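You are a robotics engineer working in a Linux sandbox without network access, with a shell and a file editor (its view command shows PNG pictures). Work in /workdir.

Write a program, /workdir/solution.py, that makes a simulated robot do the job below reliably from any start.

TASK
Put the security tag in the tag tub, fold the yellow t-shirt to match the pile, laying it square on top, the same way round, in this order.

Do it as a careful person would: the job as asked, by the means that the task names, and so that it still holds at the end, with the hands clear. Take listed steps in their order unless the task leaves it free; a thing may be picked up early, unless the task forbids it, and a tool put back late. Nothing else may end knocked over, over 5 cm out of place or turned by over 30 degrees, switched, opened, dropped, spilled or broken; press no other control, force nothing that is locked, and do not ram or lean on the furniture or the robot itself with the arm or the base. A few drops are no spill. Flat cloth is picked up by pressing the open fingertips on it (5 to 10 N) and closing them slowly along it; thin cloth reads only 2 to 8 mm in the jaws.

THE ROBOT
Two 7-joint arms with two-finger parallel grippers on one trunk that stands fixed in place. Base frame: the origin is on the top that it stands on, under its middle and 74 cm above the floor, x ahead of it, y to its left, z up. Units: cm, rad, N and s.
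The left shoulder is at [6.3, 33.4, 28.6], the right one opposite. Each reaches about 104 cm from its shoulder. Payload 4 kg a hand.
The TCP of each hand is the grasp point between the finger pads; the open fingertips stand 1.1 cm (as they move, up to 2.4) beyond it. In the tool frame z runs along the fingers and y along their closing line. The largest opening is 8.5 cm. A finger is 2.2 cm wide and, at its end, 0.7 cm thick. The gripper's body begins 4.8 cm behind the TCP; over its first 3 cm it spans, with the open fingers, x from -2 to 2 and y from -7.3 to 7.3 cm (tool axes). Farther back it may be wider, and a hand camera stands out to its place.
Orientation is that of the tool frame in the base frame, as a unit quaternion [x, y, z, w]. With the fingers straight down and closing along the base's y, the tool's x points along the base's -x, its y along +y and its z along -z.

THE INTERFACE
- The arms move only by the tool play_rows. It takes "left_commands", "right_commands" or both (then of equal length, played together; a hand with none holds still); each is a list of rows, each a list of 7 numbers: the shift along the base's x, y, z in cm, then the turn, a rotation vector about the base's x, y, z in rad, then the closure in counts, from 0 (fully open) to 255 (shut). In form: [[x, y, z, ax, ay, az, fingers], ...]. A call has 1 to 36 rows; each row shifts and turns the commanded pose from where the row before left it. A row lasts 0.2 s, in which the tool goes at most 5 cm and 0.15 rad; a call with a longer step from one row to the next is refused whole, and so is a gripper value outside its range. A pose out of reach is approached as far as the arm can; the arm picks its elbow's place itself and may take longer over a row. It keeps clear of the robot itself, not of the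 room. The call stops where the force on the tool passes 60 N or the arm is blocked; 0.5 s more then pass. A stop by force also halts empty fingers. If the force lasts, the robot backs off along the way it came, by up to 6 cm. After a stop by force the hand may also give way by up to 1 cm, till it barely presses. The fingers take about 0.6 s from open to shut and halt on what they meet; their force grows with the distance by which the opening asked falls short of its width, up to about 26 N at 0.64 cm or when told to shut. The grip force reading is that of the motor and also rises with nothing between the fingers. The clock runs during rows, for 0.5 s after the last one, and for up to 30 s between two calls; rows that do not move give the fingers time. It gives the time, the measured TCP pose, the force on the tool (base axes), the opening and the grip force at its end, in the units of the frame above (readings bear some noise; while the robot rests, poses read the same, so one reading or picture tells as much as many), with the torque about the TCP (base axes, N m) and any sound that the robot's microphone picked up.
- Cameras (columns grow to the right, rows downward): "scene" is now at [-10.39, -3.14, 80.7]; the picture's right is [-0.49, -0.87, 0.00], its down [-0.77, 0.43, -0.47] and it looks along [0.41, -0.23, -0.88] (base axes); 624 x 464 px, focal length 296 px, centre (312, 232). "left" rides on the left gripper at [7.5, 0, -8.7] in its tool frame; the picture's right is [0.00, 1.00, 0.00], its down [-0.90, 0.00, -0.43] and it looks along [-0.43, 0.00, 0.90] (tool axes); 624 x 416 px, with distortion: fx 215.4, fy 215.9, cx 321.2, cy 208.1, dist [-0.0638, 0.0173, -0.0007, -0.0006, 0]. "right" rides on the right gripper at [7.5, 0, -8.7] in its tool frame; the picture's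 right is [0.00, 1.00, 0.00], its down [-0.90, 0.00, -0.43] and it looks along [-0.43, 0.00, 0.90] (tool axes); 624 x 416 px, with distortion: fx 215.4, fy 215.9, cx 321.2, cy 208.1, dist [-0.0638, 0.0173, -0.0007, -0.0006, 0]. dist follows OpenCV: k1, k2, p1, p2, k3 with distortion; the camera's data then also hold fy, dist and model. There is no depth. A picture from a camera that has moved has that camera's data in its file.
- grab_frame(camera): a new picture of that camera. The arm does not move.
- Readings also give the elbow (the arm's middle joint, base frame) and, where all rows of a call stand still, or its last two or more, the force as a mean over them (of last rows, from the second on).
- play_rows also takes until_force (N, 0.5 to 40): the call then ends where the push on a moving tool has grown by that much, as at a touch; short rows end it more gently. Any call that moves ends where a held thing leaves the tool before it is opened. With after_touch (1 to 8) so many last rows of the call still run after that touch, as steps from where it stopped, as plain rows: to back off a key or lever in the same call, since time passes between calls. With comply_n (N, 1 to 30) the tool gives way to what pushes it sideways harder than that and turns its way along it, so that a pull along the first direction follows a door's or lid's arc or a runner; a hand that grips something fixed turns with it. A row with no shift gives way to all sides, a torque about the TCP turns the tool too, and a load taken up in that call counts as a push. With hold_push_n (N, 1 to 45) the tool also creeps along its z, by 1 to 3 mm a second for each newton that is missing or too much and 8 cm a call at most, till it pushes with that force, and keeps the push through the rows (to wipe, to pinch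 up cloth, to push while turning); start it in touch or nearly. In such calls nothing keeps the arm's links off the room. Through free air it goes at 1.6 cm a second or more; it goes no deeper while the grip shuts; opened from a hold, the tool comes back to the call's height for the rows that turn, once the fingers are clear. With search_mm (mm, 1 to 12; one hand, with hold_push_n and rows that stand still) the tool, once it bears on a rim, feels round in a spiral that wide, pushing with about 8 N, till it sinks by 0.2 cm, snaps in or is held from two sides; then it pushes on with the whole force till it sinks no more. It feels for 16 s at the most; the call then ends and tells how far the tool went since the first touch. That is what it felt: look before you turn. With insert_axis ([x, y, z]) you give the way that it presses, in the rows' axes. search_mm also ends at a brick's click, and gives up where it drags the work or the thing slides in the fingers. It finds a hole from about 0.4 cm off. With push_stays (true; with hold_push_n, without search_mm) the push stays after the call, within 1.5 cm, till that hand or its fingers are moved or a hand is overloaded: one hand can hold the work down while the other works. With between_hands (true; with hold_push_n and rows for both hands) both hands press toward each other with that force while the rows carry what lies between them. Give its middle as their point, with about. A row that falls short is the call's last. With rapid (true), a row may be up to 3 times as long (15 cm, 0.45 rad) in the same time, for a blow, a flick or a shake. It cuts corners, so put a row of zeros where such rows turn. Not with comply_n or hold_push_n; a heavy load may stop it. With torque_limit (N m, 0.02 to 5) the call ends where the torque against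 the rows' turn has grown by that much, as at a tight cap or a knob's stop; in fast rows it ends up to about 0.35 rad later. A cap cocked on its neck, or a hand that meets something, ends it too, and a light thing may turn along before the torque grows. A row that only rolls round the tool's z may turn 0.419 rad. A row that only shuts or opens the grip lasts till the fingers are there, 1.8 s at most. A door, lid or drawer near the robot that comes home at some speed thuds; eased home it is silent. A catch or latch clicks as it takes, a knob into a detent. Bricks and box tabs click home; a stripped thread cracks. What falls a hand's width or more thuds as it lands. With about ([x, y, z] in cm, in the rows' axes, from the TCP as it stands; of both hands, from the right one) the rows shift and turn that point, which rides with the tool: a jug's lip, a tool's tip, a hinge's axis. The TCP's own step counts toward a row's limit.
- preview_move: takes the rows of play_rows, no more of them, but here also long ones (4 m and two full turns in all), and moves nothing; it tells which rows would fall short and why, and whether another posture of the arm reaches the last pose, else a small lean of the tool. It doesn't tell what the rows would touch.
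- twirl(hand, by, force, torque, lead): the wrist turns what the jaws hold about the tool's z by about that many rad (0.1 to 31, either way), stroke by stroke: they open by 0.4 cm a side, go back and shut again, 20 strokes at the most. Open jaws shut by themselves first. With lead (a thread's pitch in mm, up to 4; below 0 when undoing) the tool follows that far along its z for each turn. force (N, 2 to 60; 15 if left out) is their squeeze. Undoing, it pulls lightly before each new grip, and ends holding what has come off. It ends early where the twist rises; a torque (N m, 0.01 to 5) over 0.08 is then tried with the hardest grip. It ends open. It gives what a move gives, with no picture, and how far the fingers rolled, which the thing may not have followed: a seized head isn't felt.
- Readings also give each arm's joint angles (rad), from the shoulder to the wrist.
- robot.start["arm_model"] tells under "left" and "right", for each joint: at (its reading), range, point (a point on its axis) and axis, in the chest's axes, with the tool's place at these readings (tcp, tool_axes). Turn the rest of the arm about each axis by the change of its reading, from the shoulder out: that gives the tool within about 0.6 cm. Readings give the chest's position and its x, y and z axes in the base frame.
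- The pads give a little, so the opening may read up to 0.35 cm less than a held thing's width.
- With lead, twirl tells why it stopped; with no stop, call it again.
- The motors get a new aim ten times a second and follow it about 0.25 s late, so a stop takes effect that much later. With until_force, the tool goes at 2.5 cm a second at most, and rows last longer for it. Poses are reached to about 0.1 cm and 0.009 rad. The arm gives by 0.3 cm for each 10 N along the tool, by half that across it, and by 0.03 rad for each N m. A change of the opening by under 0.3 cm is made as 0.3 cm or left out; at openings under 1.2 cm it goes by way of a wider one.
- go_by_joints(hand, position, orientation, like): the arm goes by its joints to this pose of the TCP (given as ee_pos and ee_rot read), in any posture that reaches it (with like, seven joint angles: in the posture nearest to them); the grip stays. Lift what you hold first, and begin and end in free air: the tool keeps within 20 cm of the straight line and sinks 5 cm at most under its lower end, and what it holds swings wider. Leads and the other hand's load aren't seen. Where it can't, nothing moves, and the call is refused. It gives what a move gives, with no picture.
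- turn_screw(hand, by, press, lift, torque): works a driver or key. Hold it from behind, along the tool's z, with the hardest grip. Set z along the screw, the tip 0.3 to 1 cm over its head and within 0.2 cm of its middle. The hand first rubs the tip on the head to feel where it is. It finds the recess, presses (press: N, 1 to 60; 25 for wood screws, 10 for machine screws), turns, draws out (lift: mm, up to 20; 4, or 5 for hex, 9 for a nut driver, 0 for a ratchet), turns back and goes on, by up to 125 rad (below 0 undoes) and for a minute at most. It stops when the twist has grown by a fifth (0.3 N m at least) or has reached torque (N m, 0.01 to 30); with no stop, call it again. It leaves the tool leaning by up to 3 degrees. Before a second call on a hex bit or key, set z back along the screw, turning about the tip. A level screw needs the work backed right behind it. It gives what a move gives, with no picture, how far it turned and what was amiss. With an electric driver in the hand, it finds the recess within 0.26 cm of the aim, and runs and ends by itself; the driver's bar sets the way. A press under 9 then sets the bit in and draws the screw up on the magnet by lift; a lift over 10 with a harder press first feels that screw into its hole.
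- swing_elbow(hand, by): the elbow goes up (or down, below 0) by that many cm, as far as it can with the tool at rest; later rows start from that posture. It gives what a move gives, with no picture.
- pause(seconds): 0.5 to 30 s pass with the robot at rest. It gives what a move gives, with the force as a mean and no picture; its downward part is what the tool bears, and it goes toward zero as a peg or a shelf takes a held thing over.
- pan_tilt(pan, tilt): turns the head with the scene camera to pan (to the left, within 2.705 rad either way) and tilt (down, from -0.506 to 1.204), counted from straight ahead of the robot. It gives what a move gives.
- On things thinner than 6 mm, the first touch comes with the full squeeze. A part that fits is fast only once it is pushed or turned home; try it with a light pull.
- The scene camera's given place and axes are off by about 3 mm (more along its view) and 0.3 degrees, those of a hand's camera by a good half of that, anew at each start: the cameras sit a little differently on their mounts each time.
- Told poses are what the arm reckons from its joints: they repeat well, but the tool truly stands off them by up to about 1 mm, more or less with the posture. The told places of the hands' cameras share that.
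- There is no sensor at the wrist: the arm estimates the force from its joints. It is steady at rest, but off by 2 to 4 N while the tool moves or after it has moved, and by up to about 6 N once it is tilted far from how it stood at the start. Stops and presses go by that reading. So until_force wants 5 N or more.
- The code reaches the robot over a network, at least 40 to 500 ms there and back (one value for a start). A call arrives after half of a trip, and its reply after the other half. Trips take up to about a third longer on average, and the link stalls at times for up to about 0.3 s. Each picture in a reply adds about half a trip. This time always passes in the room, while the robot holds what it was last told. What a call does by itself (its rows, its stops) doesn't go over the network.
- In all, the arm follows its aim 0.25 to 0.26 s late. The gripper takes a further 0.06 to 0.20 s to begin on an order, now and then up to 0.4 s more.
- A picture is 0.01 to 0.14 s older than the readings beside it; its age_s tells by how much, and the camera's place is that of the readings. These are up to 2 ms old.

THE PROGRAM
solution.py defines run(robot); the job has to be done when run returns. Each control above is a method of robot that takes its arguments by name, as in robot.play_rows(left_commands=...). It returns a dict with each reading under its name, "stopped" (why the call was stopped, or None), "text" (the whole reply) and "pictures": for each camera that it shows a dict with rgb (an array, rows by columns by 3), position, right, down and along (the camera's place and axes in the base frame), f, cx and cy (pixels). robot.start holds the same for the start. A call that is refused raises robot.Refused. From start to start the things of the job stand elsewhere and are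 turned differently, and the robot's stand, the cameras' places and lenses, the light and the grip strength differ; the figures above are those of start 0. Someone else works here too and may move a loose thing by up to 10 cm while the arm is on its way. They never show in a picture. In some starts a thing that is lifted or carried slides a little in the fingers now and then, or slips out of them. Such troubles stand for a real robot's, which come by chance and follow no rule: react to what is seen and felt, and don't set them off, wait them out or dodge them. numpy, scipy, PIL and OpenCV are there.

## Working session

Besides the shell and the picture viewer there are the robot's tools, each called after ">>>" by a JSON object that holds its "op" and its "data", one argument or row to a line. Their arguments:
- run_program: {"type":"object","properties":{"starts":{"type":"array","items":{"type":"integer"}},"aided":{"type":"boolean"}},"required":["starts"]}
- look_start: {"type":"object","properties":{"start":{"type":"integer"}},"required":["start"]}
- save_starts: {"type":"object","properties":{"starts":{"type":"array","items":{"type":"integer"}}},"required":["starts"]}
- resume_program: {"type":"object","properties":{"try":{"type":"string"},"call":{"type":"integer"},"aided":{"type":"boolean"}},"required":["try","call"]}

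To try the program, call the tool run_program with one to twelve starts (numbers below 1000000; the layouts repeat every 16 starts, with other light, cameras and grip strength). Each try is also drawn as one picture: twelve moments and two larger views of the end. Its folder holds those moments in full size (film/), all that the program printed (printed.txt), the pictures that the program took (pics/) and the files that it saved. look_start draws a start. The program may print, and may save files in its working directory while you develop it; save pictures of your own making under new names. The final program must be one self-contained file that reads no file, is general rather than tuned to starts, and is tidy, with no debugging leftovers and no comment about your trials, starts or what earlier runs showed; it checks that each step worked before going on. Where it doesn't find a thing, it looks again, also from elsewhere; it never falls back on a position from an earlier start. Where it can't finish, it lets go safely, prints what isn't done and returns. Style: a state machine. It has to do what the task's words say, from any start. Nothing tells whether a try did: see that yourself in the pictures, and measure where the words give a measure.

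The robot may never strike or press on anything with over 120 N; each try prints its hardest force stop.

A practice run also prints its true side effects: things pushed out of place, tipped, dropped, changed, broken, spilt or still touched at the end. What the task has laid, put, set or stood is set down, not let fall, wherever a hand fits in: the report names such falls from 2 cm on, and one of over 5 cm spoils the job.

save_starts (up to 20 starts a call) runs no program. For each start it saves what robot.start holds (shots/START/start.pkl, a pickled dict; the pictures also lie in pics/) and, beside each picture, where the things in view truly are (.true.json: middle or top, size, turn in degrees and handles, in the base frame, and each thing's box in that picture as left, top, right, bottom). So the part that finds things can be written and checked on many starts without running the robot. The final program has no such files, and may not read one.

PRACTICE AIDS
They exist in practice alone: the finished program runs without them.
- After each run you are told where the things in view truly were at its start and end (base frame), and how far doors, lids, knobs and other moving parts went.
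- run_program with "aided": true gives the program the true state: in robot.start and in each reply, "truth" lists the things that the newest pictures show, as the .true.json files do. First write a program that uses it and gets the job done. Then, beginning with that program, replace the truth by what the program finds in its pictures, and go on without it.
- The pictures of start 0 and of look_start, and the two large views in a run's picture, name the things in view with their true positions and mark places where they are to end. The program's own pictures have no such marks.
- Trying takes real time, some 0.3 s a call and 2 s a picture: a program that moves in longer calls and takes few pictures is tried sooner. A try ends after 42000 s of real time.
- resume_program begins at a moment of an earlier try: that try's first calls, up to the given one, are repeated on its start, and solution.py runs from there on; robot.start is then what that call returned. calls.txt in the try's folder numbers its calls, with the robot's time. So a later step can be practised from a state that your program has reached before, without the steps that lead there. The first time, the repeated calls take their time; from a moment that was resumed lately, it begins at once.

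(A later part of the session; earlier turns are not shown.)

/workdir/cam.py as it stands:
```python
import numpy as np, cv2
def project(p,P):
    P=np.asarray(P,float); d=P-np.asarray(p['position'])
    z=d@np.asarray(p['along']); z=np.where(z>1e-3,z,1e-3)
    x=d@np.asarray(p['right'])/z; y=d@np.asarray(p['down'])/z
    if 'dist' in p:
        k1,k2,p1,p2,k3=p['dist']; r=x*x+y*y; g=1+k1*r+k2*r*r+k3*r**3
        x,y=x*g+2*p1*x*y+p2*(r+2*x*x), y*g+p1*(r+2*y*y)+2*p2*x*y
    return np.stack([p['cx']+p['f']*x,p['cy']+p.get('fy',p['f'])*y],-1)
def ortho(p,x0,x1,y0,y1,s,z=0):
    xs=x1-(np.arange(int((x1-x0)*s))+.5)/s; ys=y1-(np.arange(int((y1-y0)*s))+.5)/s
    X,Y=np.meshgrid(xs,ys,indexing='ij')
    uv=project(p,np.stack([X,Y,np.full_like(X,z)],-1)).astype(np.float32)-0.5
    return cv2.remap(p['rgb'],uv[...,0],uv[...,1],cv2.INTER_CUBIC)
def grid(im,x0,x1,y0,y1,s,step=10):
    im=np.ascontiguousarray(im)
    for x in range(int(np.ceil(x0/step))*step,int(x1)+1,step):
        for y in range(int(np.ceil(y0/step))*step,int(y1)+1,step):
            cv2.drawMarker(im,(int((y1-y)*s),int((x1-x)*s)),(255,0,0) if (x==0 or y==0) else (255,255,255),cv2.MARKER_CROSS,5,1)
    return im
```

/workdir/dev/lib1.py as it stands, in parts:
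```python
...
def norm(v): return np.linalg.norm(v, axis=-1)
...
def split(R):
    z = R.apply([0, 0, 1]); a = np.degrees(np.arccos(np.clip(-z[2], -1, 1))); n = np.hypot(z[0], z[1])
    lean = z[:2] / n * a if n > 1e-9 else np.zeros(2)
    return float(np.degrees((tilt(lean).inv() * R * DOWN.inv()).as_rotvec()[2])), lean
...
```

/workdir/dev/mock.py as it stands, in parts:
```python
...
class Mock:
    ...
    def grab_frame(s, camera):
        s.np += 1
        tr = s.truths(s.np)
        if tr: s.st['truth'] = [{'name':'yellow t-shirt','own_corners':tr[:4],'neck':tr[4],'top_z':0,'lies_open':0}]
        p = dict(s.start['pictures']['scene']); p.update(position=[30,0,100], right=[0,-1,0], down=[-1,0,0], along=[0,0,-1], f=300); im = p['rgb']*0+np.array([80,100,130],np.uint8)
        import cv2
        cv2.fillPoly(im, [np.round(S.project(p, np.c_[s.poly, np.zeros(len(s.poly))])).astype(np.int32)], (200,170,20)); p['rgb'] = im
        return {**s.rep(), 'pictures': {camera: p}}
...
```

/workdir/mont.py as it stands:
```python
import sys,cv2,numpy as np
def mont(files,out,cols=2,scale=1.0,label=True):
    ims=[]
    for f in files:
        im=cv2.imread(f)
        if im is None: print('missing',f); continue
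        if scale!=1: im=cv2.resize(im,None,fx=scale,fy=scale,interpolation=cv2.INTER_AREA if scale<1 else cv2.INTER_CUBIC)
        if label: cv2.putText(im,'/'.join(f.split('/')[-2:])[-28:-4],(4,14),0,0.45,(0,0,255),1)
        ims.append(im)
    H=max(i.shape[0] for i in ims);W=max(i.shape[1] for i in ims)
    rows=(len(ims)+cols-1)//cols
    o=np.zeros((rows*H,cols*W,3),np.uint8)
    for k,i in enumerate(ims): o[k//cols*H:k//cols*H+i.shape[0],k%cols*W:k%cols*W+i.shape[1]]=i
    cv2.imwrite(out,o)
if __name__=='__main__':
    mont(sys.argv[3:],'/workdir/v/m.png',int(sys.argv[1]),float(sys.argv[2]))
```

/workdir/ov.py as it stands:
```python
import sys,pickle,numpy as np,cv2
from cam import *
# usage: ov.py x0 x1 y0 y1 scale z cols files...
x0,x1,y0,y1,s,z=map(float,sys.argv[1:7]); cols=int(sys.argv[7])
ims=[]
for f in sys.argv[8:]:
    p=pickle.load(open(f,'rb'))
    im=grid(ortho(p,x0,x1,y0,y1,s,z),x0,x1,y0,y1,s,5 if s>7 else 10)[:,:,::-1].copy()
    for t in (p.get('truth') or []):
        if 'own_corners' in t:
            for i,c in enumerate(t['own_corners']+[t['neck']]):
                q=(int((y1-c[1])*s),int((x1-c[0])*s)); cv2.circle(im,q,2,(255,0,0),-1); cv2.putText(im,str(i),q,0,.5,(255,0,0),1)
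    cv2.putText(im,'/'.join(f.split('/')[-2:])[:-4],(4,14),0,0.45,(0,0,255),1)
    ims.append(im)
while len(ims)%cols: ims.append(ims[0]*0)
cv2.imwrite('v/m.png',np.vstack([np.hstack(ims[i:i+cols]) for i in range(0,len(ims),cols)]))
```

```bash
cd /workdir; for s in 12 28 60 108 156 190; do echo == $s; tail -n 22 runs/012_start$s/log.txt | cut -c1-200 | grep -v box; done | head -150
```

```text
== 12
     hem [[16.8, 8.5, 0.2], [26.4, 7.8, 0.1]] slv [[19.3, -3.0, 0.1], [19.6, 1.6, 3.6]] neck [20.8, 1.1, 2.9] top 7.9 open 0.22
#9 t=31.7 rows=9 real=138 l [19.4, -5.5, 0.2] [79.0, 0.0, -0.0] F[2.2, -1.6, 6.5] w0.25
     hem [[16.8, 8.5, 0.2], [26.4, 7.8, 0.1]] slv [[19.1, -2.5, 0.1], [19.2, 1.7, 3.8]] neck [20.4, 1.2, 3.0] top 7.9 open 0.21
#10 t=39.6 rows=35 real=354 l [29.1, -2.9, 49.3] [270.0, 0.0, -0.0] F[-0.1, -1.0, 0.2] w0.25
     hem [[33.4, -9.4, 8.0], [34.4, -6.2, 24.5]] slv [[30.2, -2.6, 48.5], [24.7, 0.9, 7.7]] neck [28.6, -10.9, 28.0] top 52.2 open 0.11
azimuth 130.18644910629348
#11 t=43.8 rows=14 real=188 l [29.0, 27.0, 22.4] [270.0, 0.0, -0.0] F[0.1, -0.8, 1.1] w0.25
     hem [[34.4, -2.6, 0.2], [30.5, 22.6, 0.2]] slv [[29.6, 27.3, 21.3], [24.4, 7.0, 0.1]] neck [28.3, 13.9, 3.8] top 25.4 open 0.24
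#12 pic scene a0
inward 32.4227281776278
#13 t=46.8 rows=11 real=135 r [25.3, 7.6, 1.1] [213.0, -0.0, 0.0] F[0.9, -1.2, 2.0] w4.85
     hem [[34.5, -2.6, 0.2], [30.5, 22.6, 0.2]] slv [[29.5, 27.2, 21.2], [24.4, 6.9, 0.1]] neck [28.2, 13.6, 3.3] top 25.4 open 0.24
#14 t=49.7 rows=9 real=184 r [25.2, 8.0, 1.0] [213.0, 0.0, 1.0] F[-0.6, 4.2, 13.5] w0.47 ERR1.0
     hem [[29.3, -3.5, 0.4], [30.3, 22.0, 0.2]] slv [[29.4, 27.1, 21.1], [24.9, 6.5, 0.1]] neck [29.1, 12.1, 3.5] top 25.3 open 0.22
#15 t=53.8 rows=17 real=202 l [47.2, 31.7, 33.4] [270.0, 0.0, -0.0] F[-1.2, -6.7, 2.6] w0.25 r [46.6, -7.8, 40.1] [270.0, -0.0, 0.0] F[0.7, 5.8, -0.6] w0.2
     hem [[49.1, -11.6, 28.8], [49.9, 9.4, 19.3]] slv [[48.2, 29.4, 29.5], [44.4, -7.7, 20.8]] neck [48.4, 5.2, 37.9] top 40.9 open 0.19
#16 t=57.6 rows=16 real=177 l [21.1, 26.0, 1.3] [270.0, -16.0, 6.0] F[1.4, 0.3, 1.6] w0.25 r [20.7, -2.1, 1.7] [270.0, 0.0, -0.0] F[0.4, -0.4, 4.2] w0.2
     hem [[26.0, -9.9, 1.6], [31.7, 9.6, 1.3]] slv [[23.5, 28.3, 0.8], [24.9, -7.2, 0.1]] neck [22.9, 5.1, 4.7] top 5.7 open 0.25
#17 t=61.5 rows=12 real=105 l [36.1, 44.0, 21.8] [270.0, 0.0, 0.0] F[-0.4, 1.0, 0.4] w3.05 r [35.8, -20.1, 22.1] [270.0, -0.0, -0.0] F[-0.9, -1.4, -0.6] w3.12
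     hem [[26.8, -9.8, 0.5], [31.7, 9.6, 1.3]] slv [[24.6, 28.3, 0.1], [24.9, -7.2, 0.1]] neck [22.2, 5.2, 4.8] top 5.6 open 0.25
#18 pic scene a2
hem [31.7  9.6] [26.8 -9.8] 20.009247861926244
== 28
#13 t=40.5 rows=9 real=138 l [19.4, -5.6, 0.1] [79.0, 0.0, -0.0] F[1.0, -1.7, 4.2] w0.24
     hem [[16.8, 8.5, 0.2], [26.4, 7.8, 0.1]] slv [[18.9, -2.6, 0.7], [19.2, 1.7, 3.8]] neck [20.5, 1.2, 3.0] top 7.9 open 0.21
#14 t=48.2 rows=35 real=322 l [29.0, -2.9, 49.3] [270.0, 0.0, -0.0] F[-0.4, -0.4, -0.6] w0.24
     hem [[34.5, -8.2, 7.9], [34.3, -3.3, 24.6]] slv [[30.0, -3.1, 46.4], [22.9, -0.7, 7.7]] neck [30.8, -10.2, 27.8] top 52.1 open 0.11
azimuth 147.1152418024579
#15 t=51.6 rows=14 real=144 l [29.0, 27.1, 22.4] [270.0, 0.0, -0.0] F[0.6, -0.3, -0.7] w0.24
     hem [[35.0, -1.6, 0.2], [29.2, 24.6, 0.3]] slv [[29.4, 26.4, 19.3], [23.7, 5.9, 0.2]] neck [29.5, 13.9, 4.1] top 25.3 open 0.23
#16 pic scene a0
     hem [[35.0, -1.6, 0.2], [29.2, 24.6, 0.4]] slv [[29.4, 26.4, 19.3], [23.7, 5.9, 0.2]] neck [29.6, 14.1, 4.0] top 25.3 open 0.23
inward 56.882933450256445
#17 t=55.0 rows=11 real=149 r [24.4, 7.0, 0.7] [237.0, -0.0, 0.0] F[-1.0, -1.5, 0.2] w4.72
     hem [[34.9, -1.6, 0.2], [29.2, 24.6, 0.4]] slv [[29.1, 26.4, 19.3], [23.8, 5.8, 0.1]] neck [29.4, 13.1, 4.1] top 25.3 open 0.23
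#18 t=57.4 rows=9 real=145 r [24.5, 7.3, 0.6] [237.0, -0.0, 1.0] F[-0.5, -0.2, 12.9] w0.68
     hem [[32.0, -1.8, 0.3], [29.2, 24.6, 0.4]] slv [[29.0, 26.4, 19.3], [23.8, 6.6, 1.3]] neck [29.3, 12.6, 4.4] top 25.3 open 0.21
#19 t=61.2 rows=16 real=200 l [47.1, 31.6, 33.5] [270.0, -0.0, -0.0] F[0.1, -9.6, 1.3] w0.24 r [46.8, -7.7, 39.9] [270.0, 0.0, 0.0] F[0.3, 9.0, -3.2] w0.48
     hem [[48.1, -10.0, 28.3], [50.2, 9.0, 19.4]] slv [[49.7, 27.5, 31.0], [46.8, -8.5, 40.6]] neck [48.4, 1.7, 39.9] top 41.8 open 0.18
#20 t=65.9 rows=16 real=230 l [21.0, 26.1, 1.5] [270.0, -16.0, 6.0] F[0.4, -0.1, 0.0] w0.24 r [21.0, -2.0, 1.4] [270.0, 0.0, 0.0] F[-0.6, -1.2, 3.2] w0.48
     hem [[23.9, -7.7, 0.2], [31.4, 9.7, 1.1]] slv [[23.1, 26.6, 0.7], [21.0, -2.9, 2.1]] neck [22.4, 3.3, 5.6] top 5.8 open 0.28
#21 t=69.6 rows=12 real=106 l [35.9, 44.1, 22.0] [270.0, 0.0, 0.0] F[0.7, -0.7, 0.3] w3.04 r [36.0, -20.0, 21.9] [270.0, -0.0, -0.0] F[0.0, -1.4, -0.3] w3.12
     hem [[24.4, -8.1, 0.2], [31.4, 9.7, 1.1]] slv [[23.4, 26.7, 0.6], [20.7, -3.4, 3.1]] neck [22.7, 4.2, 6.1] top 6.2 open 0.29
#22 pic scene a2
hem [31.4  9.7] [24.4 -8.1] 19.12694434560837
== 60
#9 t=34.4 rows=9 real=196 l [19.3, -5.2, 0.2] [79.0, 0.0, 0.0] F[1.4, 0.7, 1.1] w0.32
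     hem [[16.8, 8.6, 0.2], [26.4, 7.8, 0.1]] slv [[19.9, -2.4, 0.1], [19.2, 1.8, 3.8]] neck [20.4, 1.3, 3.0] top 7.9 open 0.21
#10 t=42.3 rows=35 real=374 l [29.1, -2.8, 49.4] [270.0, 0.0, -0.0] F[-2.1, -1.4, -3.2] w0.29
     hem [[31.4, -10.2, 7.8], [33.9, -6.2, 24.2]] slv [[29.5, -4.8, 48.4], [25.2, 0.6, 7.6]] neck [29.3, -10.1, 28.0] top 52.3 open 0.11
azimuth 119.8590161649231
#11 t=46.1 rows=14 real=190 l [29.1, 27.2, 22.6] [270.0, 0.0, -0.0] F[0.1, 0.9, 1.0] w0.29
     hem [[32.3, -2.9, 0.2], [30.3, 23.0, 0.1]] slv [[29.5, 25.2, 21.6], [25.8, 7.3, 0.1]] neck [28.7, 13.7, 4.3] top 25.4 open 0.22
#12 pic scene a0
     hem [[32.3, -2.9, 0.2], [30.3, 23.0, 0.1]] slv [[29.5, 25.2, 21.5], [25.8, 7.3, 0.1]] neck [28.7, 13.7, 4.3] top 25.4 open 0.22
inward 21.74930663970468
#13 t=49.5 rows=11 real=163 r [27.0, 7.6, 1.1] [202.0, -0.0, -0.0] F[0.1, -1.9, 1.5] w5.11
     hem [[32.5, -2.9, 0.3], [30.2, 23.0, 0.1]] slv [[29.4, 25.2, 21.5], [25.8, 7.3, 0.1]] neck [28.6, 13.1, 3.3] top 25.4 open 0.21
#14 t=52.0 rows=9 real=154 r [27.1, 7.8, 0.7] [202.0, 0.0, 0.0] F[-0.3, 0.7, 11.2] w0.68 ERR0.7
     hem [[30.3, -0.7, 1.4], [30.0, 22.4, 0.1]] slv [[29.3, 25.1, 21.5], [26.0, 7.6, 0.0]] neck [29.0, 11.7, 3.2] top 25.3 open 0.18
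#15 t=56.5 rows=18 real=225 l [47.1, 31.6, 33.7] [270.0, 0.0, -0.0] F[-1.7, -9.0, -0.4] w0.29 r [46.8, -7.8, 40.1] [270.0, -0.0, 0.0] F[0.8, 7.5, -2.9] w0.65
     hem [[50.0, -7.8, 30.9], [50.4, 6.0, 25.1]] slv [[47.3, 29.7, 32.6], [48.8, -8.5, 20.0]] neck [45.1, 6.0, 36.5] top 41.8 open 0.19
#16 t=60.5 rows=16 real=187 l [21.1, 26.2, 1.5] [270.0, -16.0, 6.0] F[0.3, 0.0, 0.4] w0.29 r [21.0, -2.3, 1.6] [270.0, 0.0, -0.0] F[0.9, -1.1, 1.9] w0.65
     hem [[25.8, -6.6, 1.1], [28.4, 6.3, 0.2]] slv [[21.7, 24.7, 1.3], [30.2, -8.1, 0.2]] neck [19.5, 12.2, 0.2] top 5.8 open 0.25
#17 t=64.5 rows=12 real=97 l [36.0, 44.1, 22.1] [270.0, 0.0, -0.0] F[-1.2, 1.5, -1.3] w3.13 r [36.0, -20.2, 22.1] [270.0, 0.0, -0.0] F[-0.1, -0.8, -1.5] w3.02
     hem [[27.1, -6.1, 0.9], [28.8, 6.6, 0.2]] slv [[22.1, 25.7, 1.1], [31.6, -7.3, 0.1]] neck [19.5, 12.1, 0.2] top 6.6 open 0.26
#18 pic scene a2
hem [28.8  6.6] [27.1 -6.1] 12.81327436684316
== 108
     hem [[16.8, 8.5, 0.2], [26.4, 7.8, 0.1]] slv [[19.4, -2.3, 0.1], [19.2, 1.7, 3.8]] neck [20.4, 1.2, 3.0] top 7.9 open 0.21
#10 t=40.2 rows=35 real=367 l [29.0, -2.8, 49.3] [270.0, 0.0, -0.0] F[-0.2, 3.1, -1.0] w0.32
     hem [[33.8, -9.0, 7.3], [34.1, -4.7, 23.9]] slv [[30.4, -2.9, 48.0], [24.0, 0.2, 7.1]] neck [29.6, -10.1, 27.3] top 52.0 open 0.11
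azimuth 136.80873932249207
#11 t=43.6 rows=14 real=154 l [29.0, 27.2, 22.4] [270.0, 0.0, -0.0] F[1.1, -0.4, -0.2] w0.32
     hem [[35.4, -3.2, 0.2], [29.3, 21.7, 0.2]] slv [[30.0, 27.1, 20.9], [25.5, 6.1, 0.2]] neck [29.8, 12.1, 4.6] top 25.1 open 0.23
#12 pic scene a0
inward 40.471338132934754
#13 t=47.2 rows=11 real=170 r [26.3, 6.7, 1.1] [220.0, 0.0, 0.0] F[0.6, 0.6, -0.3] w4.93
     hem [[35.4, -3.2, 0.2], [29.2, 21.7, 0.2]] slv [[30.0, 27.1, 20.9], [25.6, 6.0, 0.1]] neck [29.1, 11.5, 4.5] top 25.1 open 0.22
#14 t=50.1 rows=9 real=179 r [26.2, 6.9, 0.7] [220.0, 0.0, 1.0] F[-0.5, 0.0, 9.5] w0.47 ERR0.7
     hem [[33.0, -3.8, 0.5], [29.0, 21.2, 0.2]] slv [[29.8, 27.0, 20.8], [25.9, 6.0, 0.1]] neck [29.1, 9.9, 4.6] top 25.1 open 0.21
STOPPED  stopped in row 13 (right hand): the held thing left the tool; the commanded pose is now the measured one
#15 t=53.3 rows=16 real=169 l [46.1, 32.0, 33.4] [270.0, 0.0, 0.0] F[0.6, 1.1, -0.4] w0.32 ERR1.0 r [45.6, -8.0, 38.9] [267.0, 0.0, -0.0] F[-0.8, 1.8, -0.5] w0.0 ERR1.8
TEXT t: 53.3 | left_ee_pos: [46.06, 31.99, 35.76] | left_ee_rot: [0.708, 0.706, 0.0, 0.0] | left_force: [0.6, 1.1, -0.4] | left_ft_torque: [-0.24, 0.01, 0.02] | left_grip_width: 0.32 | left_finger_for
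     hem [[53.7, 38.4, -7.4], [53.6, 33.4, 8.3]] slv [[45.9, 34.5, 30.6], [37.1, 42.0, 1.6]] neck [46.6, 29.1, 10.2] top 36.0 open 0.14
#16 t=57.1 rows=16 real=159 l [20.9, 26.0, 1.4] [270.0, -16.0, 6.0] F[2.3, 2.0, 1.0] w0.32 r [21.0, -2.0, 1.5] [267.0, -0.0, -0.0] F[1.0, 0.3, 1.2] w0.0
     hem [[50.8, 33.3, -14.6], [46.8, 24.5, -0.4]] slv [[24.0, 28.7, 2.3], [38.6, 38.1, 1.7]] neck [41.7, 25.8, 0.2] top 4.1 open 0.25
#17 t=60.9 rows=12 real=99 l [35.9, 44.0, 21.9] [270.0, -0.0, 0.0] F[0.7, 0.9, 0.6] w3.02 r [36.0, -19.9, 22.1] [267.0, -0.0, -0.0] F[1.8, 0.7, -0.2] w3.13
     hem [[50.2, 33.3, -15.4], [46.9, 24.5, -1.0]] slv [[25.1, 28.9, 2.2], [38.6, 38.2, 1.7]] neck [42.2, 25.8, 0.2] top 4.2 open 0.25
#18 pic scene a2
hem [50.2 33.3] [46.9 24.5] 9.398404119849284
== 156
#14 t=50.3 rows=35 real=385 l [29.1, -2.8, 49.4] [270.0, 0.0, -0.0] F[1.7, 0.8, 0.6] w0.25
     hem [[31.7, -10.4, 7.9], [33.5, -5.5, 24.3]] slv [[30.1, -2.2, 47.3], [24.5, 0.5, 7.6]] neck [28.9, -10.5, 27.9] top 52.3 open 0.11
azimuth 123.44677480771493
#15 t=54.0 rows=14 real=182 l [29.0, 27.2, 22.5] [270.0, 0.0, 0.0] F[-0.6, 0.0, 0.2] w0.25
     hem [[32.1, -3.4, 0.6], [30.8, 23.6, 0.3]] slv [[29.5, 27.5, 19.9], [26.0, 7.1, 0.1]] neck [27.0, 12.9, 4.9] top 25.4 open 0.23
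#16 pic scene a0
     hem [[32.1, -3.4, 0.6], [30.8, 23.6, 0.3]] slv [[29.5, 27.4, 19.9], [26.0, 7.1, 0.1]] neck [27.0, 12.9, 4.8] top 25.4 open 0.23
inward 19.212946810974675
#17 t=57.2 rows=11 real=143 r [31.1, -4.8, 13.7] [210.0, -0.0, 0.0] F[-0.2, 0.7, -1.8] w4.85 ERR18.2
TEXT t: 57.2 | left_ee_pos: [29.03, 27.11, 24.9] | left_ee_rot: [0.708, 0.706, 0.002, -0.001] | left_force: [0.0, -0.9, -0.4] | left_ft_torque: [0.09, 0.01, -0.08] | left_grip_width: 0.25 | left_finge
#18 t=58.6 rows=12 real=59 r [31.2, -4.8, 13.6] [210.0, -0.0, 0.0] F[-0.6, 0.3, -2.1] w5.11 ERR18.8
TEXT t: 58.6 | left_ee_pos: [29.03, 27.12, 24.9] | left_ee_rot: [0.708, 0.706, 0.002, -0.001] | left_force: [0.0, -0.9, -0.4] | left_ft_torque: [0.08, 0.0, -0.08] | left_grip_width: 0.25 | left_finger
#19 t=62.1 rows=14 real=136 l [47.1, 32.2, 33.4] [270.0, 0.0, 0.0] F[0.0, -0.2, -0.3] w0.25 r [46.3, -7.9, 39.2] [267.0, 0.0, -0.0] F[1.6, -0.2, -0.2] w0.0 ERR1.0
TEXT t: 62.1 | left_ee_pos: [47.11, 32.17, 35.82] | left_ee_rot: [0.708, 0.706, 0.001, -0.001] | left_force: [0.0, -0.2, -0.3] | left_ft_torque: [-0.13, 0.1, -0.22] | left_grip_width: 0.25 | left_fing
     hem [[37.6, 15.8, 0.2], [54.6, 31.0, 8.6]] slv [[48.6, 33.0, 30.7], [38.7, 29.3, 0.1]] neck [41.7, 26.5, 12.0] top 36.3 open 0.17
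#20 t=65.1 rows=16 real=135 l [24.1, 30.1, 10.8] [270.0, -5.0, 2.0] F[0.8, -1.0, 0.7] w0.25 ERR10.7 r [24.2, -6.0, 15.5] [267.0, -0.0, 0.0] F[-0.4, -1.9, 1.0] w0.0 ERR14.9
TEXT t: 65.1 | left_ee_pos: [24.29, 30.05, 13.21] | left_ee_rot: [0.707, 0.706, -0.019, -0.045] | left_force: [0.8, -1.0, 0.7] | left_ft_torque: [0.01, 0.03, -0.07] | left_grip_width: 0.25 | left_fing
     hem [[37.4, 16.0, 0.2], [48.1, 26.1, 2.3]] slv [[28.3, 30.8, 10.8], [38.6, 29.2, 0.1]] neck [40.4, 30.0, 2.7] top 13.7 open 0.23
#21 t=68.2 rows=11 real=84 l [36.0, 44.1, 22.0] [270.0, -0.0, -0.0] F[0.1, -0.6, 1.6] w3.04 r [36.0, -20.1, 22.0] [267.0, 0.0, 0.0] F[-1.4, -0.4, -0.8] w3.12
     hem [[37.4, 16.0, 0.2], [48.1, 26.2, 2.3]] slv [[26.0, 30.1, 3.3], [38.6, 29.2, 0.1]] neck [40.5, 30.0, 2.6] top 5.9 open 0.25
#22 pic scene a2
hem [48.1 26.2] [37.4 16. ] 14.782760229402358
== 190
#10 t=38.5 rows=30 real=304 r [29.1, 8.0, 49.5] [90.0, 4.0, 4.0] F[0.0, -0.9, -1.1] w0.33
     hem [[25.6, 4.7, 8.0], [27.3, 3.4, 24.6]] slv [[30.3, 6.1, 46.9], [36.1, 10.4, 7.6]] neck [24.7, 11.6, 27.7] top 52.2 open 0.1
azimuth 28.495638618244985
#11 t=42.1 rows=14 real=142 r [29.1, -22.0, 22.5] [90.0, 0.0, 0.0] F[-0.8, 0.8, -0.3] w0.33
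     hem [[27.7, 0.8, 0.2], [29.6, -18.4, 0.3]] slv [[30.3, -23.7, 19.7], [36.0, 3.7, 0.4]] neck [24.7, -12.1, 2.4] top 25.2 open 0.29
#12 pic scene a0
     hem [[27.7, 0.8, 0.2], [29.6, -18.4, 0.3]] slv [[30.4, -23.6, 19.7], [36.0, 3.7, 0.4]] neck [24.7, -12.1, 2.4] top 25.2 open 0.29
inward -72.07511825927956
#13 t=45.0 rows=10 real=142 l [36.4, 4.6, 8.9] [110.0, -0.0, -0.0] F[-1.4, 0.7, 1.2] w5.12 ERR8.3
TEXT t: 45.0 | left_ee_pos: [36.39, 4.58, 11.34] | left_ee_rot: [0.817, -0.577, 0.0, 0.003] | left_force: [-1.4, 0.7, 1.2] | left_ft_torque: [-0.24, -0.12, 0.12] | left_grip_width: 5.12 | left_finger_
     hem [[27.7, 0.8, 0.2], [29.6, -18.4, 0.3]] slv [[30.3, -23.6, 19.7], [36.0, 3.7, 0.4]] neck [24.7, -12.1, 2.4] top 25.2 open 0.29
#14 t=45.8 rows=10 real=39 l [36.5, 4.6, 8.7] [110.0, -0.0, -0.0] F[-1.4, 0.5, 0.7] w5.12 ERR8.9
TEXT t: 45.8 | left_ee_pos: [36.49, 4.57, 11.13] | left_ee_rot: [0.817, -0.577, 0.0, 0.003] | left_force: [-1.4, 0.5, 0.7] | left_ft_torque: [-0.32, 0.05, 0.06] | left_grip_width: 5.12 | left_finger_f
     hem [[27.7, 0.8, 0.2], [29.6, -18.4, 0.3]] slv [[30.4, -23.6, 19.7], [36.0, 3.7, 0.4]] neck [24.7, -12.1, 2.4] top 25.2 open 0.29
#15 t=49.2 rows=14 real=158 l [14.6, 13.1, 40.0] [90.0, 0.0, 0.0] F[-1.1, 0.2, 0.0] w0.0 r [14.6, -27.0, 33.4] [90.0, 0.0, -0.0] F[2.1, 0.2, 0.3] w0.33
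     hem [[21.4, -17.4, 0.2], [9.4, -26.8, 8.3]] slv [[14.3, -29.0, 30.4], [27.8, -25.6, 0.3]] neck [14.2, -19.6, 11.5] top 36.1 open 0.16
#16 t=53.2 rows=16 real=183 l [40.5, 7.0, 1.5] [90.0, 0.0, 0.0] F[-1.2, -0.3, -0.5] w0.0 r [40.6, -21.0, 1.4] [90.0, 0.0, 0.0] F[-1.1, -0.5, 0.8] w0.33
     hem [[21.5, -17.4, 0.2], [16.4, -26.3, 5.2]] slv [[39.0, -23.9, 1.7], [28.8, -24.4, 0.1]] neck [21.0, -19.6, 0.2] top 5.4 open 0.26
#17 t=56.8 rows=11 real=89 l [36.0, 25.0, 22.0] [90.0, 0.0, 0.0] F[-0.8, -1.4, -0.2] w3.04 r [36.1, -39.0, 22.0] [90.0, 0.0, -0.0] F[-0.8, 0.0, 0.1] w3.08
     hem [[21.5, -17.4, 0.2], [16.1, -26.4, 5.0]] slv [[38.6, -24.3, 2.1], [28.7, -24.3, 0.1]] neck [20.9, -19.6, 0.3] top 5.3 open 0.26
#18 pic scene a2
hem [ 21.5 -17.4] [ 16.1 -26.4] 10.49571341072154
```

```bash
cd /workdir; python3 mont.py 4 0.55 $(for s in 14 30 62 110 142; do echo runs/012_start$s/a5.png runs/012_start$s/a7.png runs/012_start$s/a9.png runs/012_start$s/b0.png; done)
```

```text
(no output)
```

View /workdir/v/m.png

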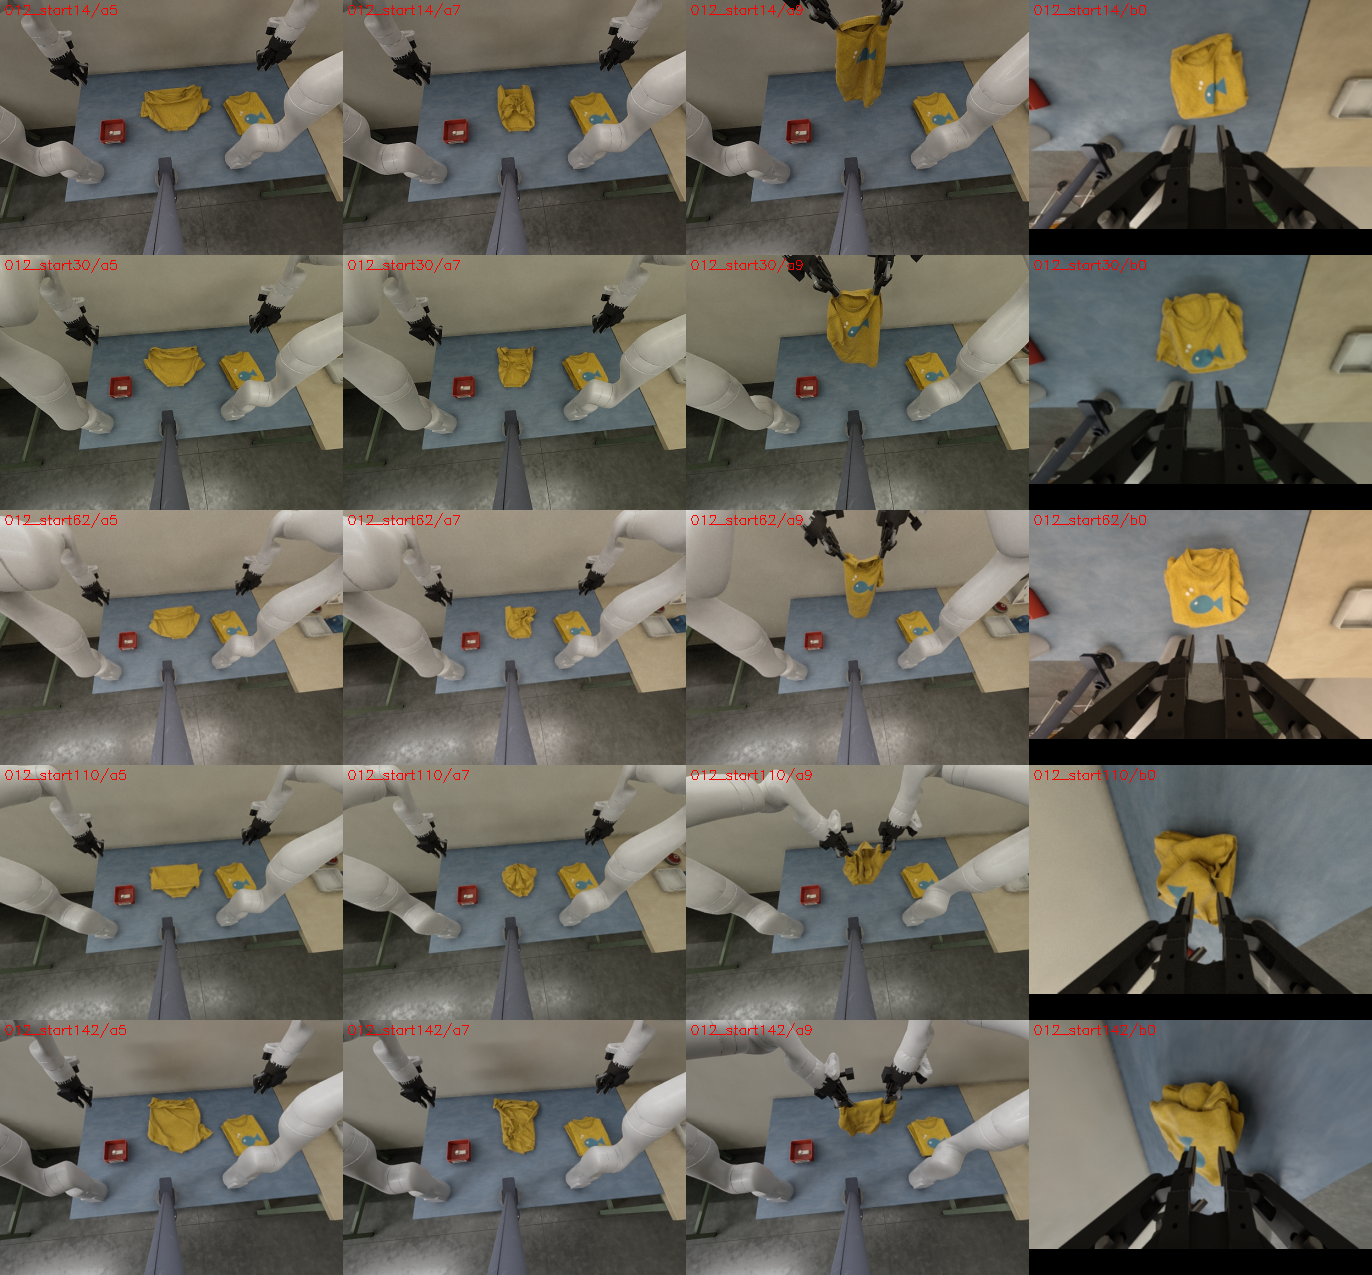

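```bash
cd /workdir; python3 ov.py 8 48 -66 -26 11 7 3 runs/012_start{14,30,62}/b0.pkl; cp v/m.png v/m1.png; python3 ov.py 12 62 -35 21 7 0.5 3 runs/012_start{14,30,62}/a2.pkl runs/012_start{14,30,62}/a5.pkl runs/012_start{14,30,62}/a7.pkl
```

```text
(no output)
```

View /workdir/v/m1.png

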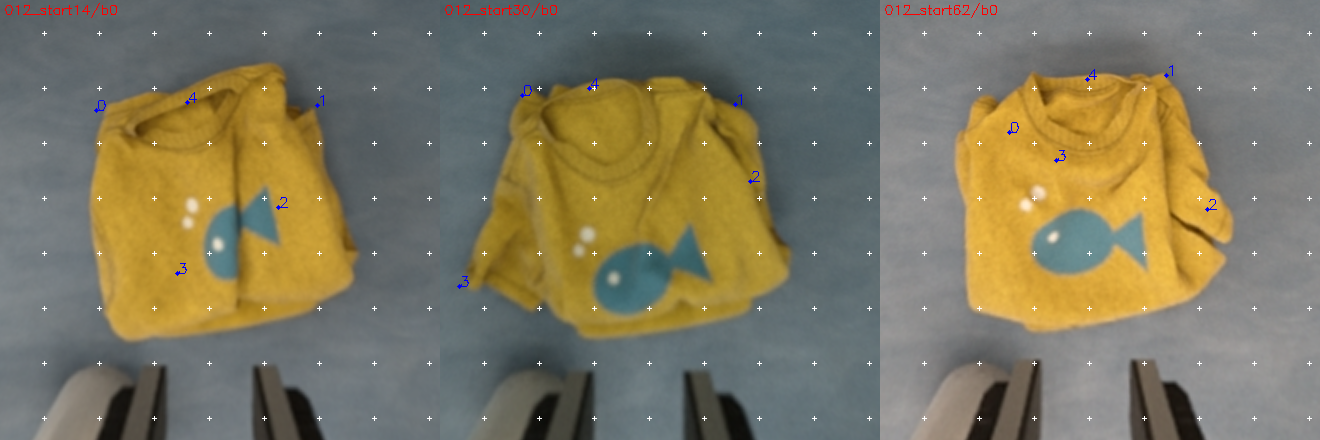

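View /workdir/v/m.png

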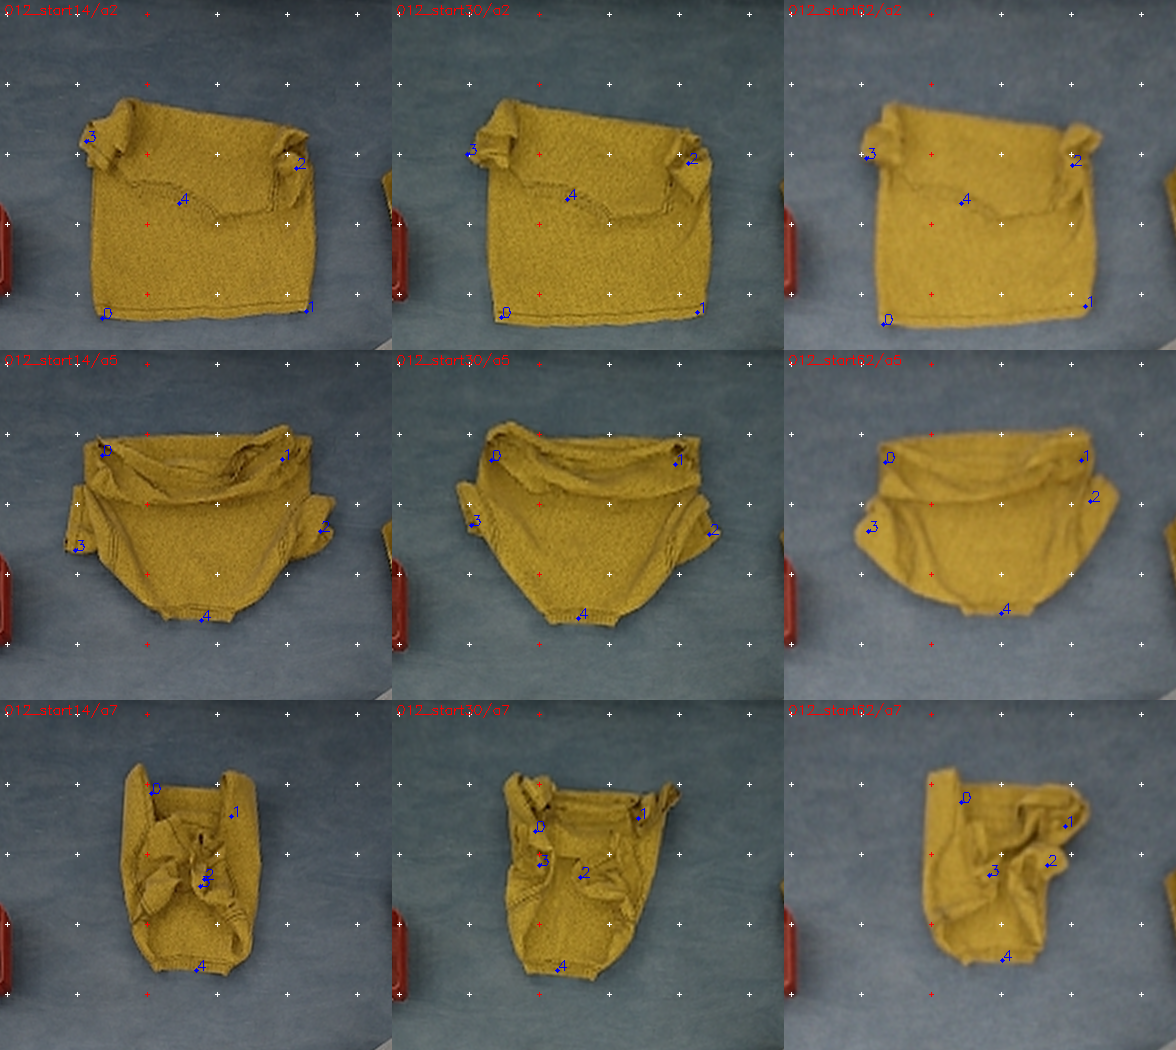

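```bash
cd /workdir; cat > crop.py <<'E'
import sys,pickle,numpy as np,cv2
from cam import *
# usage: crop.py x y z half_cm size cols files...
P=np.array(list(map(float,sys.argv[1:4]))); half=float(sys.argv[4]); size=int(sys.argv[5]); cols=int(sys.argv[6]); ims=[]
for f in sys.argv[7:]:
    p=pickle.load(open(f,'rb')); c=project(p,P); r=half*p['f']/np.linalg.norm(P-p['position'])
    M=np.array([[size/2/r,0,size/2-c[0]*size/2/r],[0,size/2/r,size/2-c[1]*size/2/r]])
    im=cv2.warpAffine(p['rgb'][:,:,::-1],M,(size,size),flags=cv2.INTER_CUBIC)
    for t in (p.get('truth') or []):
        if 'own_corners' in t:
            for i,q in enumerate(t['own_corners']+[t['neck']]):
                q=project(p,q)-.5; q=tuple(int(x) for x in M@[*q,1]); cv2.circle(im,q,2,(255,0,0),-1); cv2.putText(im,str(i),q,0,.5,(255,0,0),1)
    cv2.putText(im,'/'.join(f.split('/')[-2:])[:-4],(4,14),0,0.45,(0,0,255),1); ims.append(im)
while len(ims)%cols: ims.append(ims[0]*0)
cv2.imwrite('v/m.png',np.vstack([np.hstack(ims[i:i+cols]) for i in range(0,len(ims),cols)]))
E
python3 crop.py 30 -7 22 36 400 3 runs/012_start{14,30,62}/a3.pkl runs/012_start{14,30,62}/a9.pkl; sed -n '/pic scene a2/,$p' runs/012_start14/log.txt | cut -c1-210 | head -80
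```

```text
#18 pic scene a2
hem [16.5  6.3] [ 17.5 -22.8] 29.117177060972104
#19 t=71.7 rows=26 real=26 l [17.4, 4.7, 1.1] [92.0, -0.0, -0.0] F[-1.5, -0.8, -0.2] w4.84 r [18.5, -21.4, 1.3] [272.0, 1.0, -21.0] F[-0.1, 0.4, -0.7] w4.88
#20 t=74.8 rows=9 real=97 l [17.4, 4.6, 0.3] [92.0, 0.0, -0.0] F[-0.1, -1.0, 4.1] w0.29 r [18.5, -21.2, 0.6] [272.0, 1.0, -21.0] F[3.0, -0.6, 5.9] w0.35
     hem [[16.8, 6.3, 1.2], [18.0, -22.6, 0.7]] slv [[36.5, -21.1, 2.4], [40.0, 9.2, 0.7]] neck [31.5, -4.5, 0.6] top 5.5 open 0.56
#21 t=80.9 rows=22 real=194 l [18.3, 6.2, 44.1] [90.0, -0.0, -0.0] F[0.2, -0.9, 0.2] w0.29 r [18.5, -20.4, 44.0] [270.0, 0.0, 0.0] F[0.5, 1.5, -1.4] w0.35
     hem [[17.8, 7.8, 45.0], [17.9, -21.6, 43.7]] slv [[15.3, -26.5, 11.8], [16.4, 10.9, 10.7]] neck [15.4, -7.6, 3.5] top 46.0 open 0.13
#22 pic scene a3
     hem [[17.8, 7.8, 45.0], [17.9, -21.6, 43.7]] slv [[17.0, -26.3, 11.6], [17.0, 10.2, 10.5]] neck [16.6, -7.6, 3.4] top 46.0 open 0.12
#23 t=86.4 rows=21 real=159 l [45.3, 4.7, 1.6] [90.0, 0.0, -0.0] F[0.3, -0.8, 0.8] w0.29 r [45.4, -19.0, 1.5] [270.0, 0.0, -0.0] F[-1.0, 0.8, 1.4] w0.35
     hem [[44.7, 6.4, 2.5], [44.8, -20.3, 1.3]] slv [[36.1, -24.8, 0.1], [33.3, 10.2, 0.1]] neck [23.4, -7.8, 0.2] top 3.5 open 0.52
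#24 t=88.8 rows=7 real=68 l [48.2, 4.8, 9.1] [90.0, 0.0, -0.0] F[0.2, -0.3, 0.3] w2.44 r [48.3, -19.0, 9.0] [270.0, 0.0, -0.0] F[0.8, 0.3, -2.3] w2.44
     hem [[47.0, 6.3, 3.0], [46.4, -19.3, 4.3]] slv [[36.1, -24.8, 0.1], [33.3, 10.2, 0.1]] neck [23.4, -7.8, 0.2] top 4.9 open 0.52
#25 t=92.1 rows=12 real=22 l [37.7, 30.9, 24.1] [180.0, 0.0, -0.0] F[-0.7, -0.7, 0.5] w2.44 r [37.8, -45.1, 23.9] [180.0, 0.0, 0.0] F[0.7, 0.9, -2.0] w2.44
#26 pic scene a5
collar -23.5 centre -8.125 body 37.25
edges {'left': (np.float64(19.625), 11.107142857142858), 'right': (np.float64(18.375), 12.25)}
#27 t=95.0 rows=8 real=21 l [34.2, 10.3, 1.1] [180.0, 0.0, 0.0] F[-0.1, 0.4, 1.0] w4.99 r [35.6, -25.6, 0.8] [180.0, 0.0, 0.0] F[0.1, 0.8, -0.3] w4.99
     hem [[47.0, 6.3, 3.0], [46.4, -19.3, 4.3]] slv [[36.0, -24.9, 0.1], [33.3, 10.2, 0.1]] neck [23.4, -7.8, 0.2] top 4.9 open 0.52
#28 t=97.6 rows=9 real=96 l [34.8, 10.3, 0.3] [180.0, 0.0, -0.0] F[0.5, 0.2, 7.0] w0.35 r [35.7, -25.4, 0.3] [180.0, 0.0, 0.0] F[-0.2, 1.8, 7.8] w0.33
     hem [[46.9, 6.0, 3.1], [46.4, -19.5, 4.3]] slv [[36.3, -25.5, 0.2], [34.2, 10.5, 0.2]] neck [24.2, -8.2, 0.7] top 4.9 open 0.51
#29 t=100.5 rows=10 real=101 l [34.7, -7.9, 1.0] [180.0, -0.0, 35.0] F[-0.4, -0.5, 0.3] w0.35 r [35.6, -25.5, 0.4] [180.0, 0.0, 31.0] F[0.5, 3.6, 11.0] w0.33
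     hem [[48.2, -1.6, 2.8], [47.0, -18.7, 4.4]] slv [[36.2, -25.4, 0.2], [34.2, -7.7, 0.9]] neck [23.8, -8.6, 0.2] top 6.2 open 0.42
#30 t=102.7 rows=7 real=78 l [34.7, -10.8, 8.5] [180.0, -0.0, 35.0] F[-0.1, -0.3, -0.2] w2.4
     hem [[47.9, -1.4, 2.8], [47.1, -19.2, 4.4]] slv [[36.2, -25.4, 0.2], [35.6, -10.2, 1.0]] neck [23.4, -10.1, 0.2] top 6.0 open 0.43
#31 t=105.9 rows=10 real=115 l [38.1, 31.1, 24.0] [180.0, -0.0, -0.0] F[0.2, -0.7, 0.7] w2.4
     hem [[47.9, -1.4, 2.7], [47.2, -19.2, 4.4]] slv [[36.2, -25.4, 0.2], [35.6, -10.2, 0.9]] neck [23.4, -10.1, 0.2] top 6.0 open 0.43
#32 t=109.4 rows=13 real=93 r [35.6, -9.6, 0.9] [180.0, -0.0, -35.0] F[0.1, 0.1, -0.6] w0.33
     hem [[47.9, -1.4, 2.7], [45.8, -12.8, 1.6]] slv [[36.2, -9.7, 0.9], [35.5, -9.9, 0.4]] neck [23.3, -10.0, 0.2] top 7.7 open 0.31
#33 t=111.7 rows=7 real=117 r [35.6, -6.7, 8.4] [180.0, 0.0, -35.0] F[0.1, 0.6, -2.5] w2.4
     hem [[48.6, -0.7, 2.7], [45.4, -12.1, 1.6]] slv [[36.4, -8.2, 1.7], [35.3, -7.7, 0.9]] neck [23.3, -7.0, 0.2] top 7.9 open 0.32
#34 t=115.4 rows=10 real=31 r [37.9, -45.0, 23.9] [180.0, 0.0, 0.0] F[0.8, 0.3, 0.3] w2.4
#35 pic scene a7
strip 18.5 1.625
#36 t=119.3 rows=13 real=9 l [25.6, 3.1, 14.0] [90.0, 0.0, -34.0] F[0.9, 1.8, 0.5] w2.4 r [25.2, -15.9, 13.9] [90.0, 0.0, 10.0] F[0.4, -0.8, -0.9] w2.4
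#37 t=121.7 rows=4 real=52 l [25.6, -0.1, 1.3] [90.0, -0.0, -26.0] F[0.1, -0.2, 0.1] w5.52 r [25.2, -13.0, 0.8] [90.0, 0.0, 4.0] F[0.1, 1.0, -0.9] w5.57
     hem [[48.6, -0.7, 2.7], [45.4, -12.1, 1.6]] slv [[36.4, -8.2, 1.6], [35.3, -7.7, 0.9]] neck [23.3, -7.0, 0.2] top 7.9 open 0.32
#38 t=124.3 rows=9 real=131 l [25.7, 0.0, 0.7] [90.0, 0.0, -26.0] F[1.3, -1.3, 4.8] w0.15 r [25.4, -12.8, 0.5] [90.0, 1.0, 4.0] F[1.5, -0.8, 9.6] w0.4
     hem [[45.8, -0.9, 2.7], [41.9, -12.6, 1.6]] slv [[33.6, -8.2, 1.8], [32.4, -7.7, 1.3]] neck [24.4, -6.7, 1.4] top 8.1 open 0.28
#39 t=128.7 rows=18 real=229 l [37.5, 0.3, 47.0] [90.0, -0.0, -34.0] F[0.3, 1.2, -0.4] w0.15 r [37.3, -13.2, 47.0] [90.0, -0.0, 10.0] F[-0.4, 0.4, -1.6] w0.35
     hem [[40.2, 1.0, 6.1], [39.8, -16.4, 8.3]] slv [[41.5, -13.1, 34.5], [42.0, -4.6, 31.2]] neck [36.6, -7.2, 47.6] top 49.6 open 0.11
#40 pic scene a9
     hem [[39.8, 0.8, 6.0], [40.4, -16.5, 8.4]] slv [[41.6, -13.1, 34.5], [41.9, -4.5, 31.2]] neck [36.6, -7.2, 47.6] top 49.6 open 0.11
#41 t=133.0 rows=14 real=126 l [36.2, -36.0, 47.3] [102.0, 8.0, -40.0] F[0.2, 0.5, 0.0] w0.15 r [38.8, -49.3, 47.3] [102.0, -2.0, 10.0] F[0.6, 1.2, -1.0] w0.35
     hem [[38.8, -35.3, 6.3], [42.0, -52.5, 8.6]] slv [[42.8, -48.5, 34.7], [41.1, -40.6, 31.5]] neck [36.9, -43.6, 48.0] top 49.8 open 0.11
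#42 t=136.4 rows=13 real=134 l [15.6, -40.4, 28.9] [102.0, -20.0, -32.0] F[0.9, -0.4, -1.1] w0.15 r [18.3, -53.7, 28.8] [102.0, -2.0, 10.0] F[0.5, 0.4, -0.1] w0.35
     hem [[37.9, -35.0, 4.5], [38.4, -54.7, 4.8]] slv [[23.4, -52.8, 16.7], [21.4, -44.7, 13.2]] neck [16.2, -47.9, 29.6] top 31.4 open 0.33
#43 pic scene a10
     hem [[37.9, -35.0, 4.5], [38.4, -54.7, 4.8]] slv [[23.2, -52.8, 16.6], [21.5, -44.6, 13.1]] neck [16.2, -47.9, 29.6] top 31.4 open 0.33
#44 t=141.1 rows=13 real=215 l [36.4, -36.1, 8.2] [102.0, -22.0, -40.0] F[2.7, -0.1, -0.3] w0.15 r [39.1, -49.2, 8.1] [102.0, -31.0, 3.0] F[1.3, -0.7, 0.7] w0.35
     hem [[38.0, -34.8, 4.2], [38.4, -54.9, 4.7]] slv [[29.2, -51.2, 8.3], [23.1, -42.1, 6.8]] neck [37.4, -43.4, 9.2] top 10.6 open 0.31
#45 t=144.1 rows=7 real=71 l [39.3, -35.4, 15.6] [102.0, -23.0, -40.0] F[1.3, -0.2, -1.3] w2.44 r [41.9, -48.6, 15.6] [102.0, -31.0, 4.0] F[1.4, -0.5, -0.2] w2.4
     hem [[38.0, -34.8, 4.2], [38.4, -54.9, 4.7]] slv [[29.1, -51.3, 8.3], [23.1, -42.1, 6.8]] neck [38.7, -43.0, 8.7] top 10.7 open 0.32
#46 t=148.5 rows=17 real=11 l [38.0, 31.0, 24.0] [180.0, -0.0, -0.0] F[0.4, -0.3, 0.0] w2.44 r [28.6, -44.6, 32.0] [180.0, 0.0, -0.0] F[0.6, 0.9, -0.8] w2.4
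#47 pic right b0
#48 pic scene b1
#49 t=152.1 rows=10 real=7 r [43.7, -41.3, 0.1] [192.0, -18.0, -4.0] F[2.0, 0.0, -0.8] w7.57
#50 t=154.3 rows=7 real=29 r [34.0, -43.4, 0.2] [192.0, -18.0, -4.0] F[4.6, 0.7, 1.9] w7.59
     hem [[32.3, -36.3, 4.2], [32.2, -56.4, 4.7]] slv [[23.0, -52.5, 8.3], [17.3, -43.2, 6.8]] neck [32.8, -44.5, 8.7] top 10.7 open 0.31
#51 t=157.4 rows=11 real=42 r [21.7, -46.0, 34.0] [180.0, 0.0, 0.0] F[0.8, -0.1, -1.8] w7.57
#52 pic right b2
   box [22.3, -46.5, 5.2] -82.0
   box [22.7, -47.6, 3.1] -81.0
   box [23.2, -46.7, 1.0] -83.0
```

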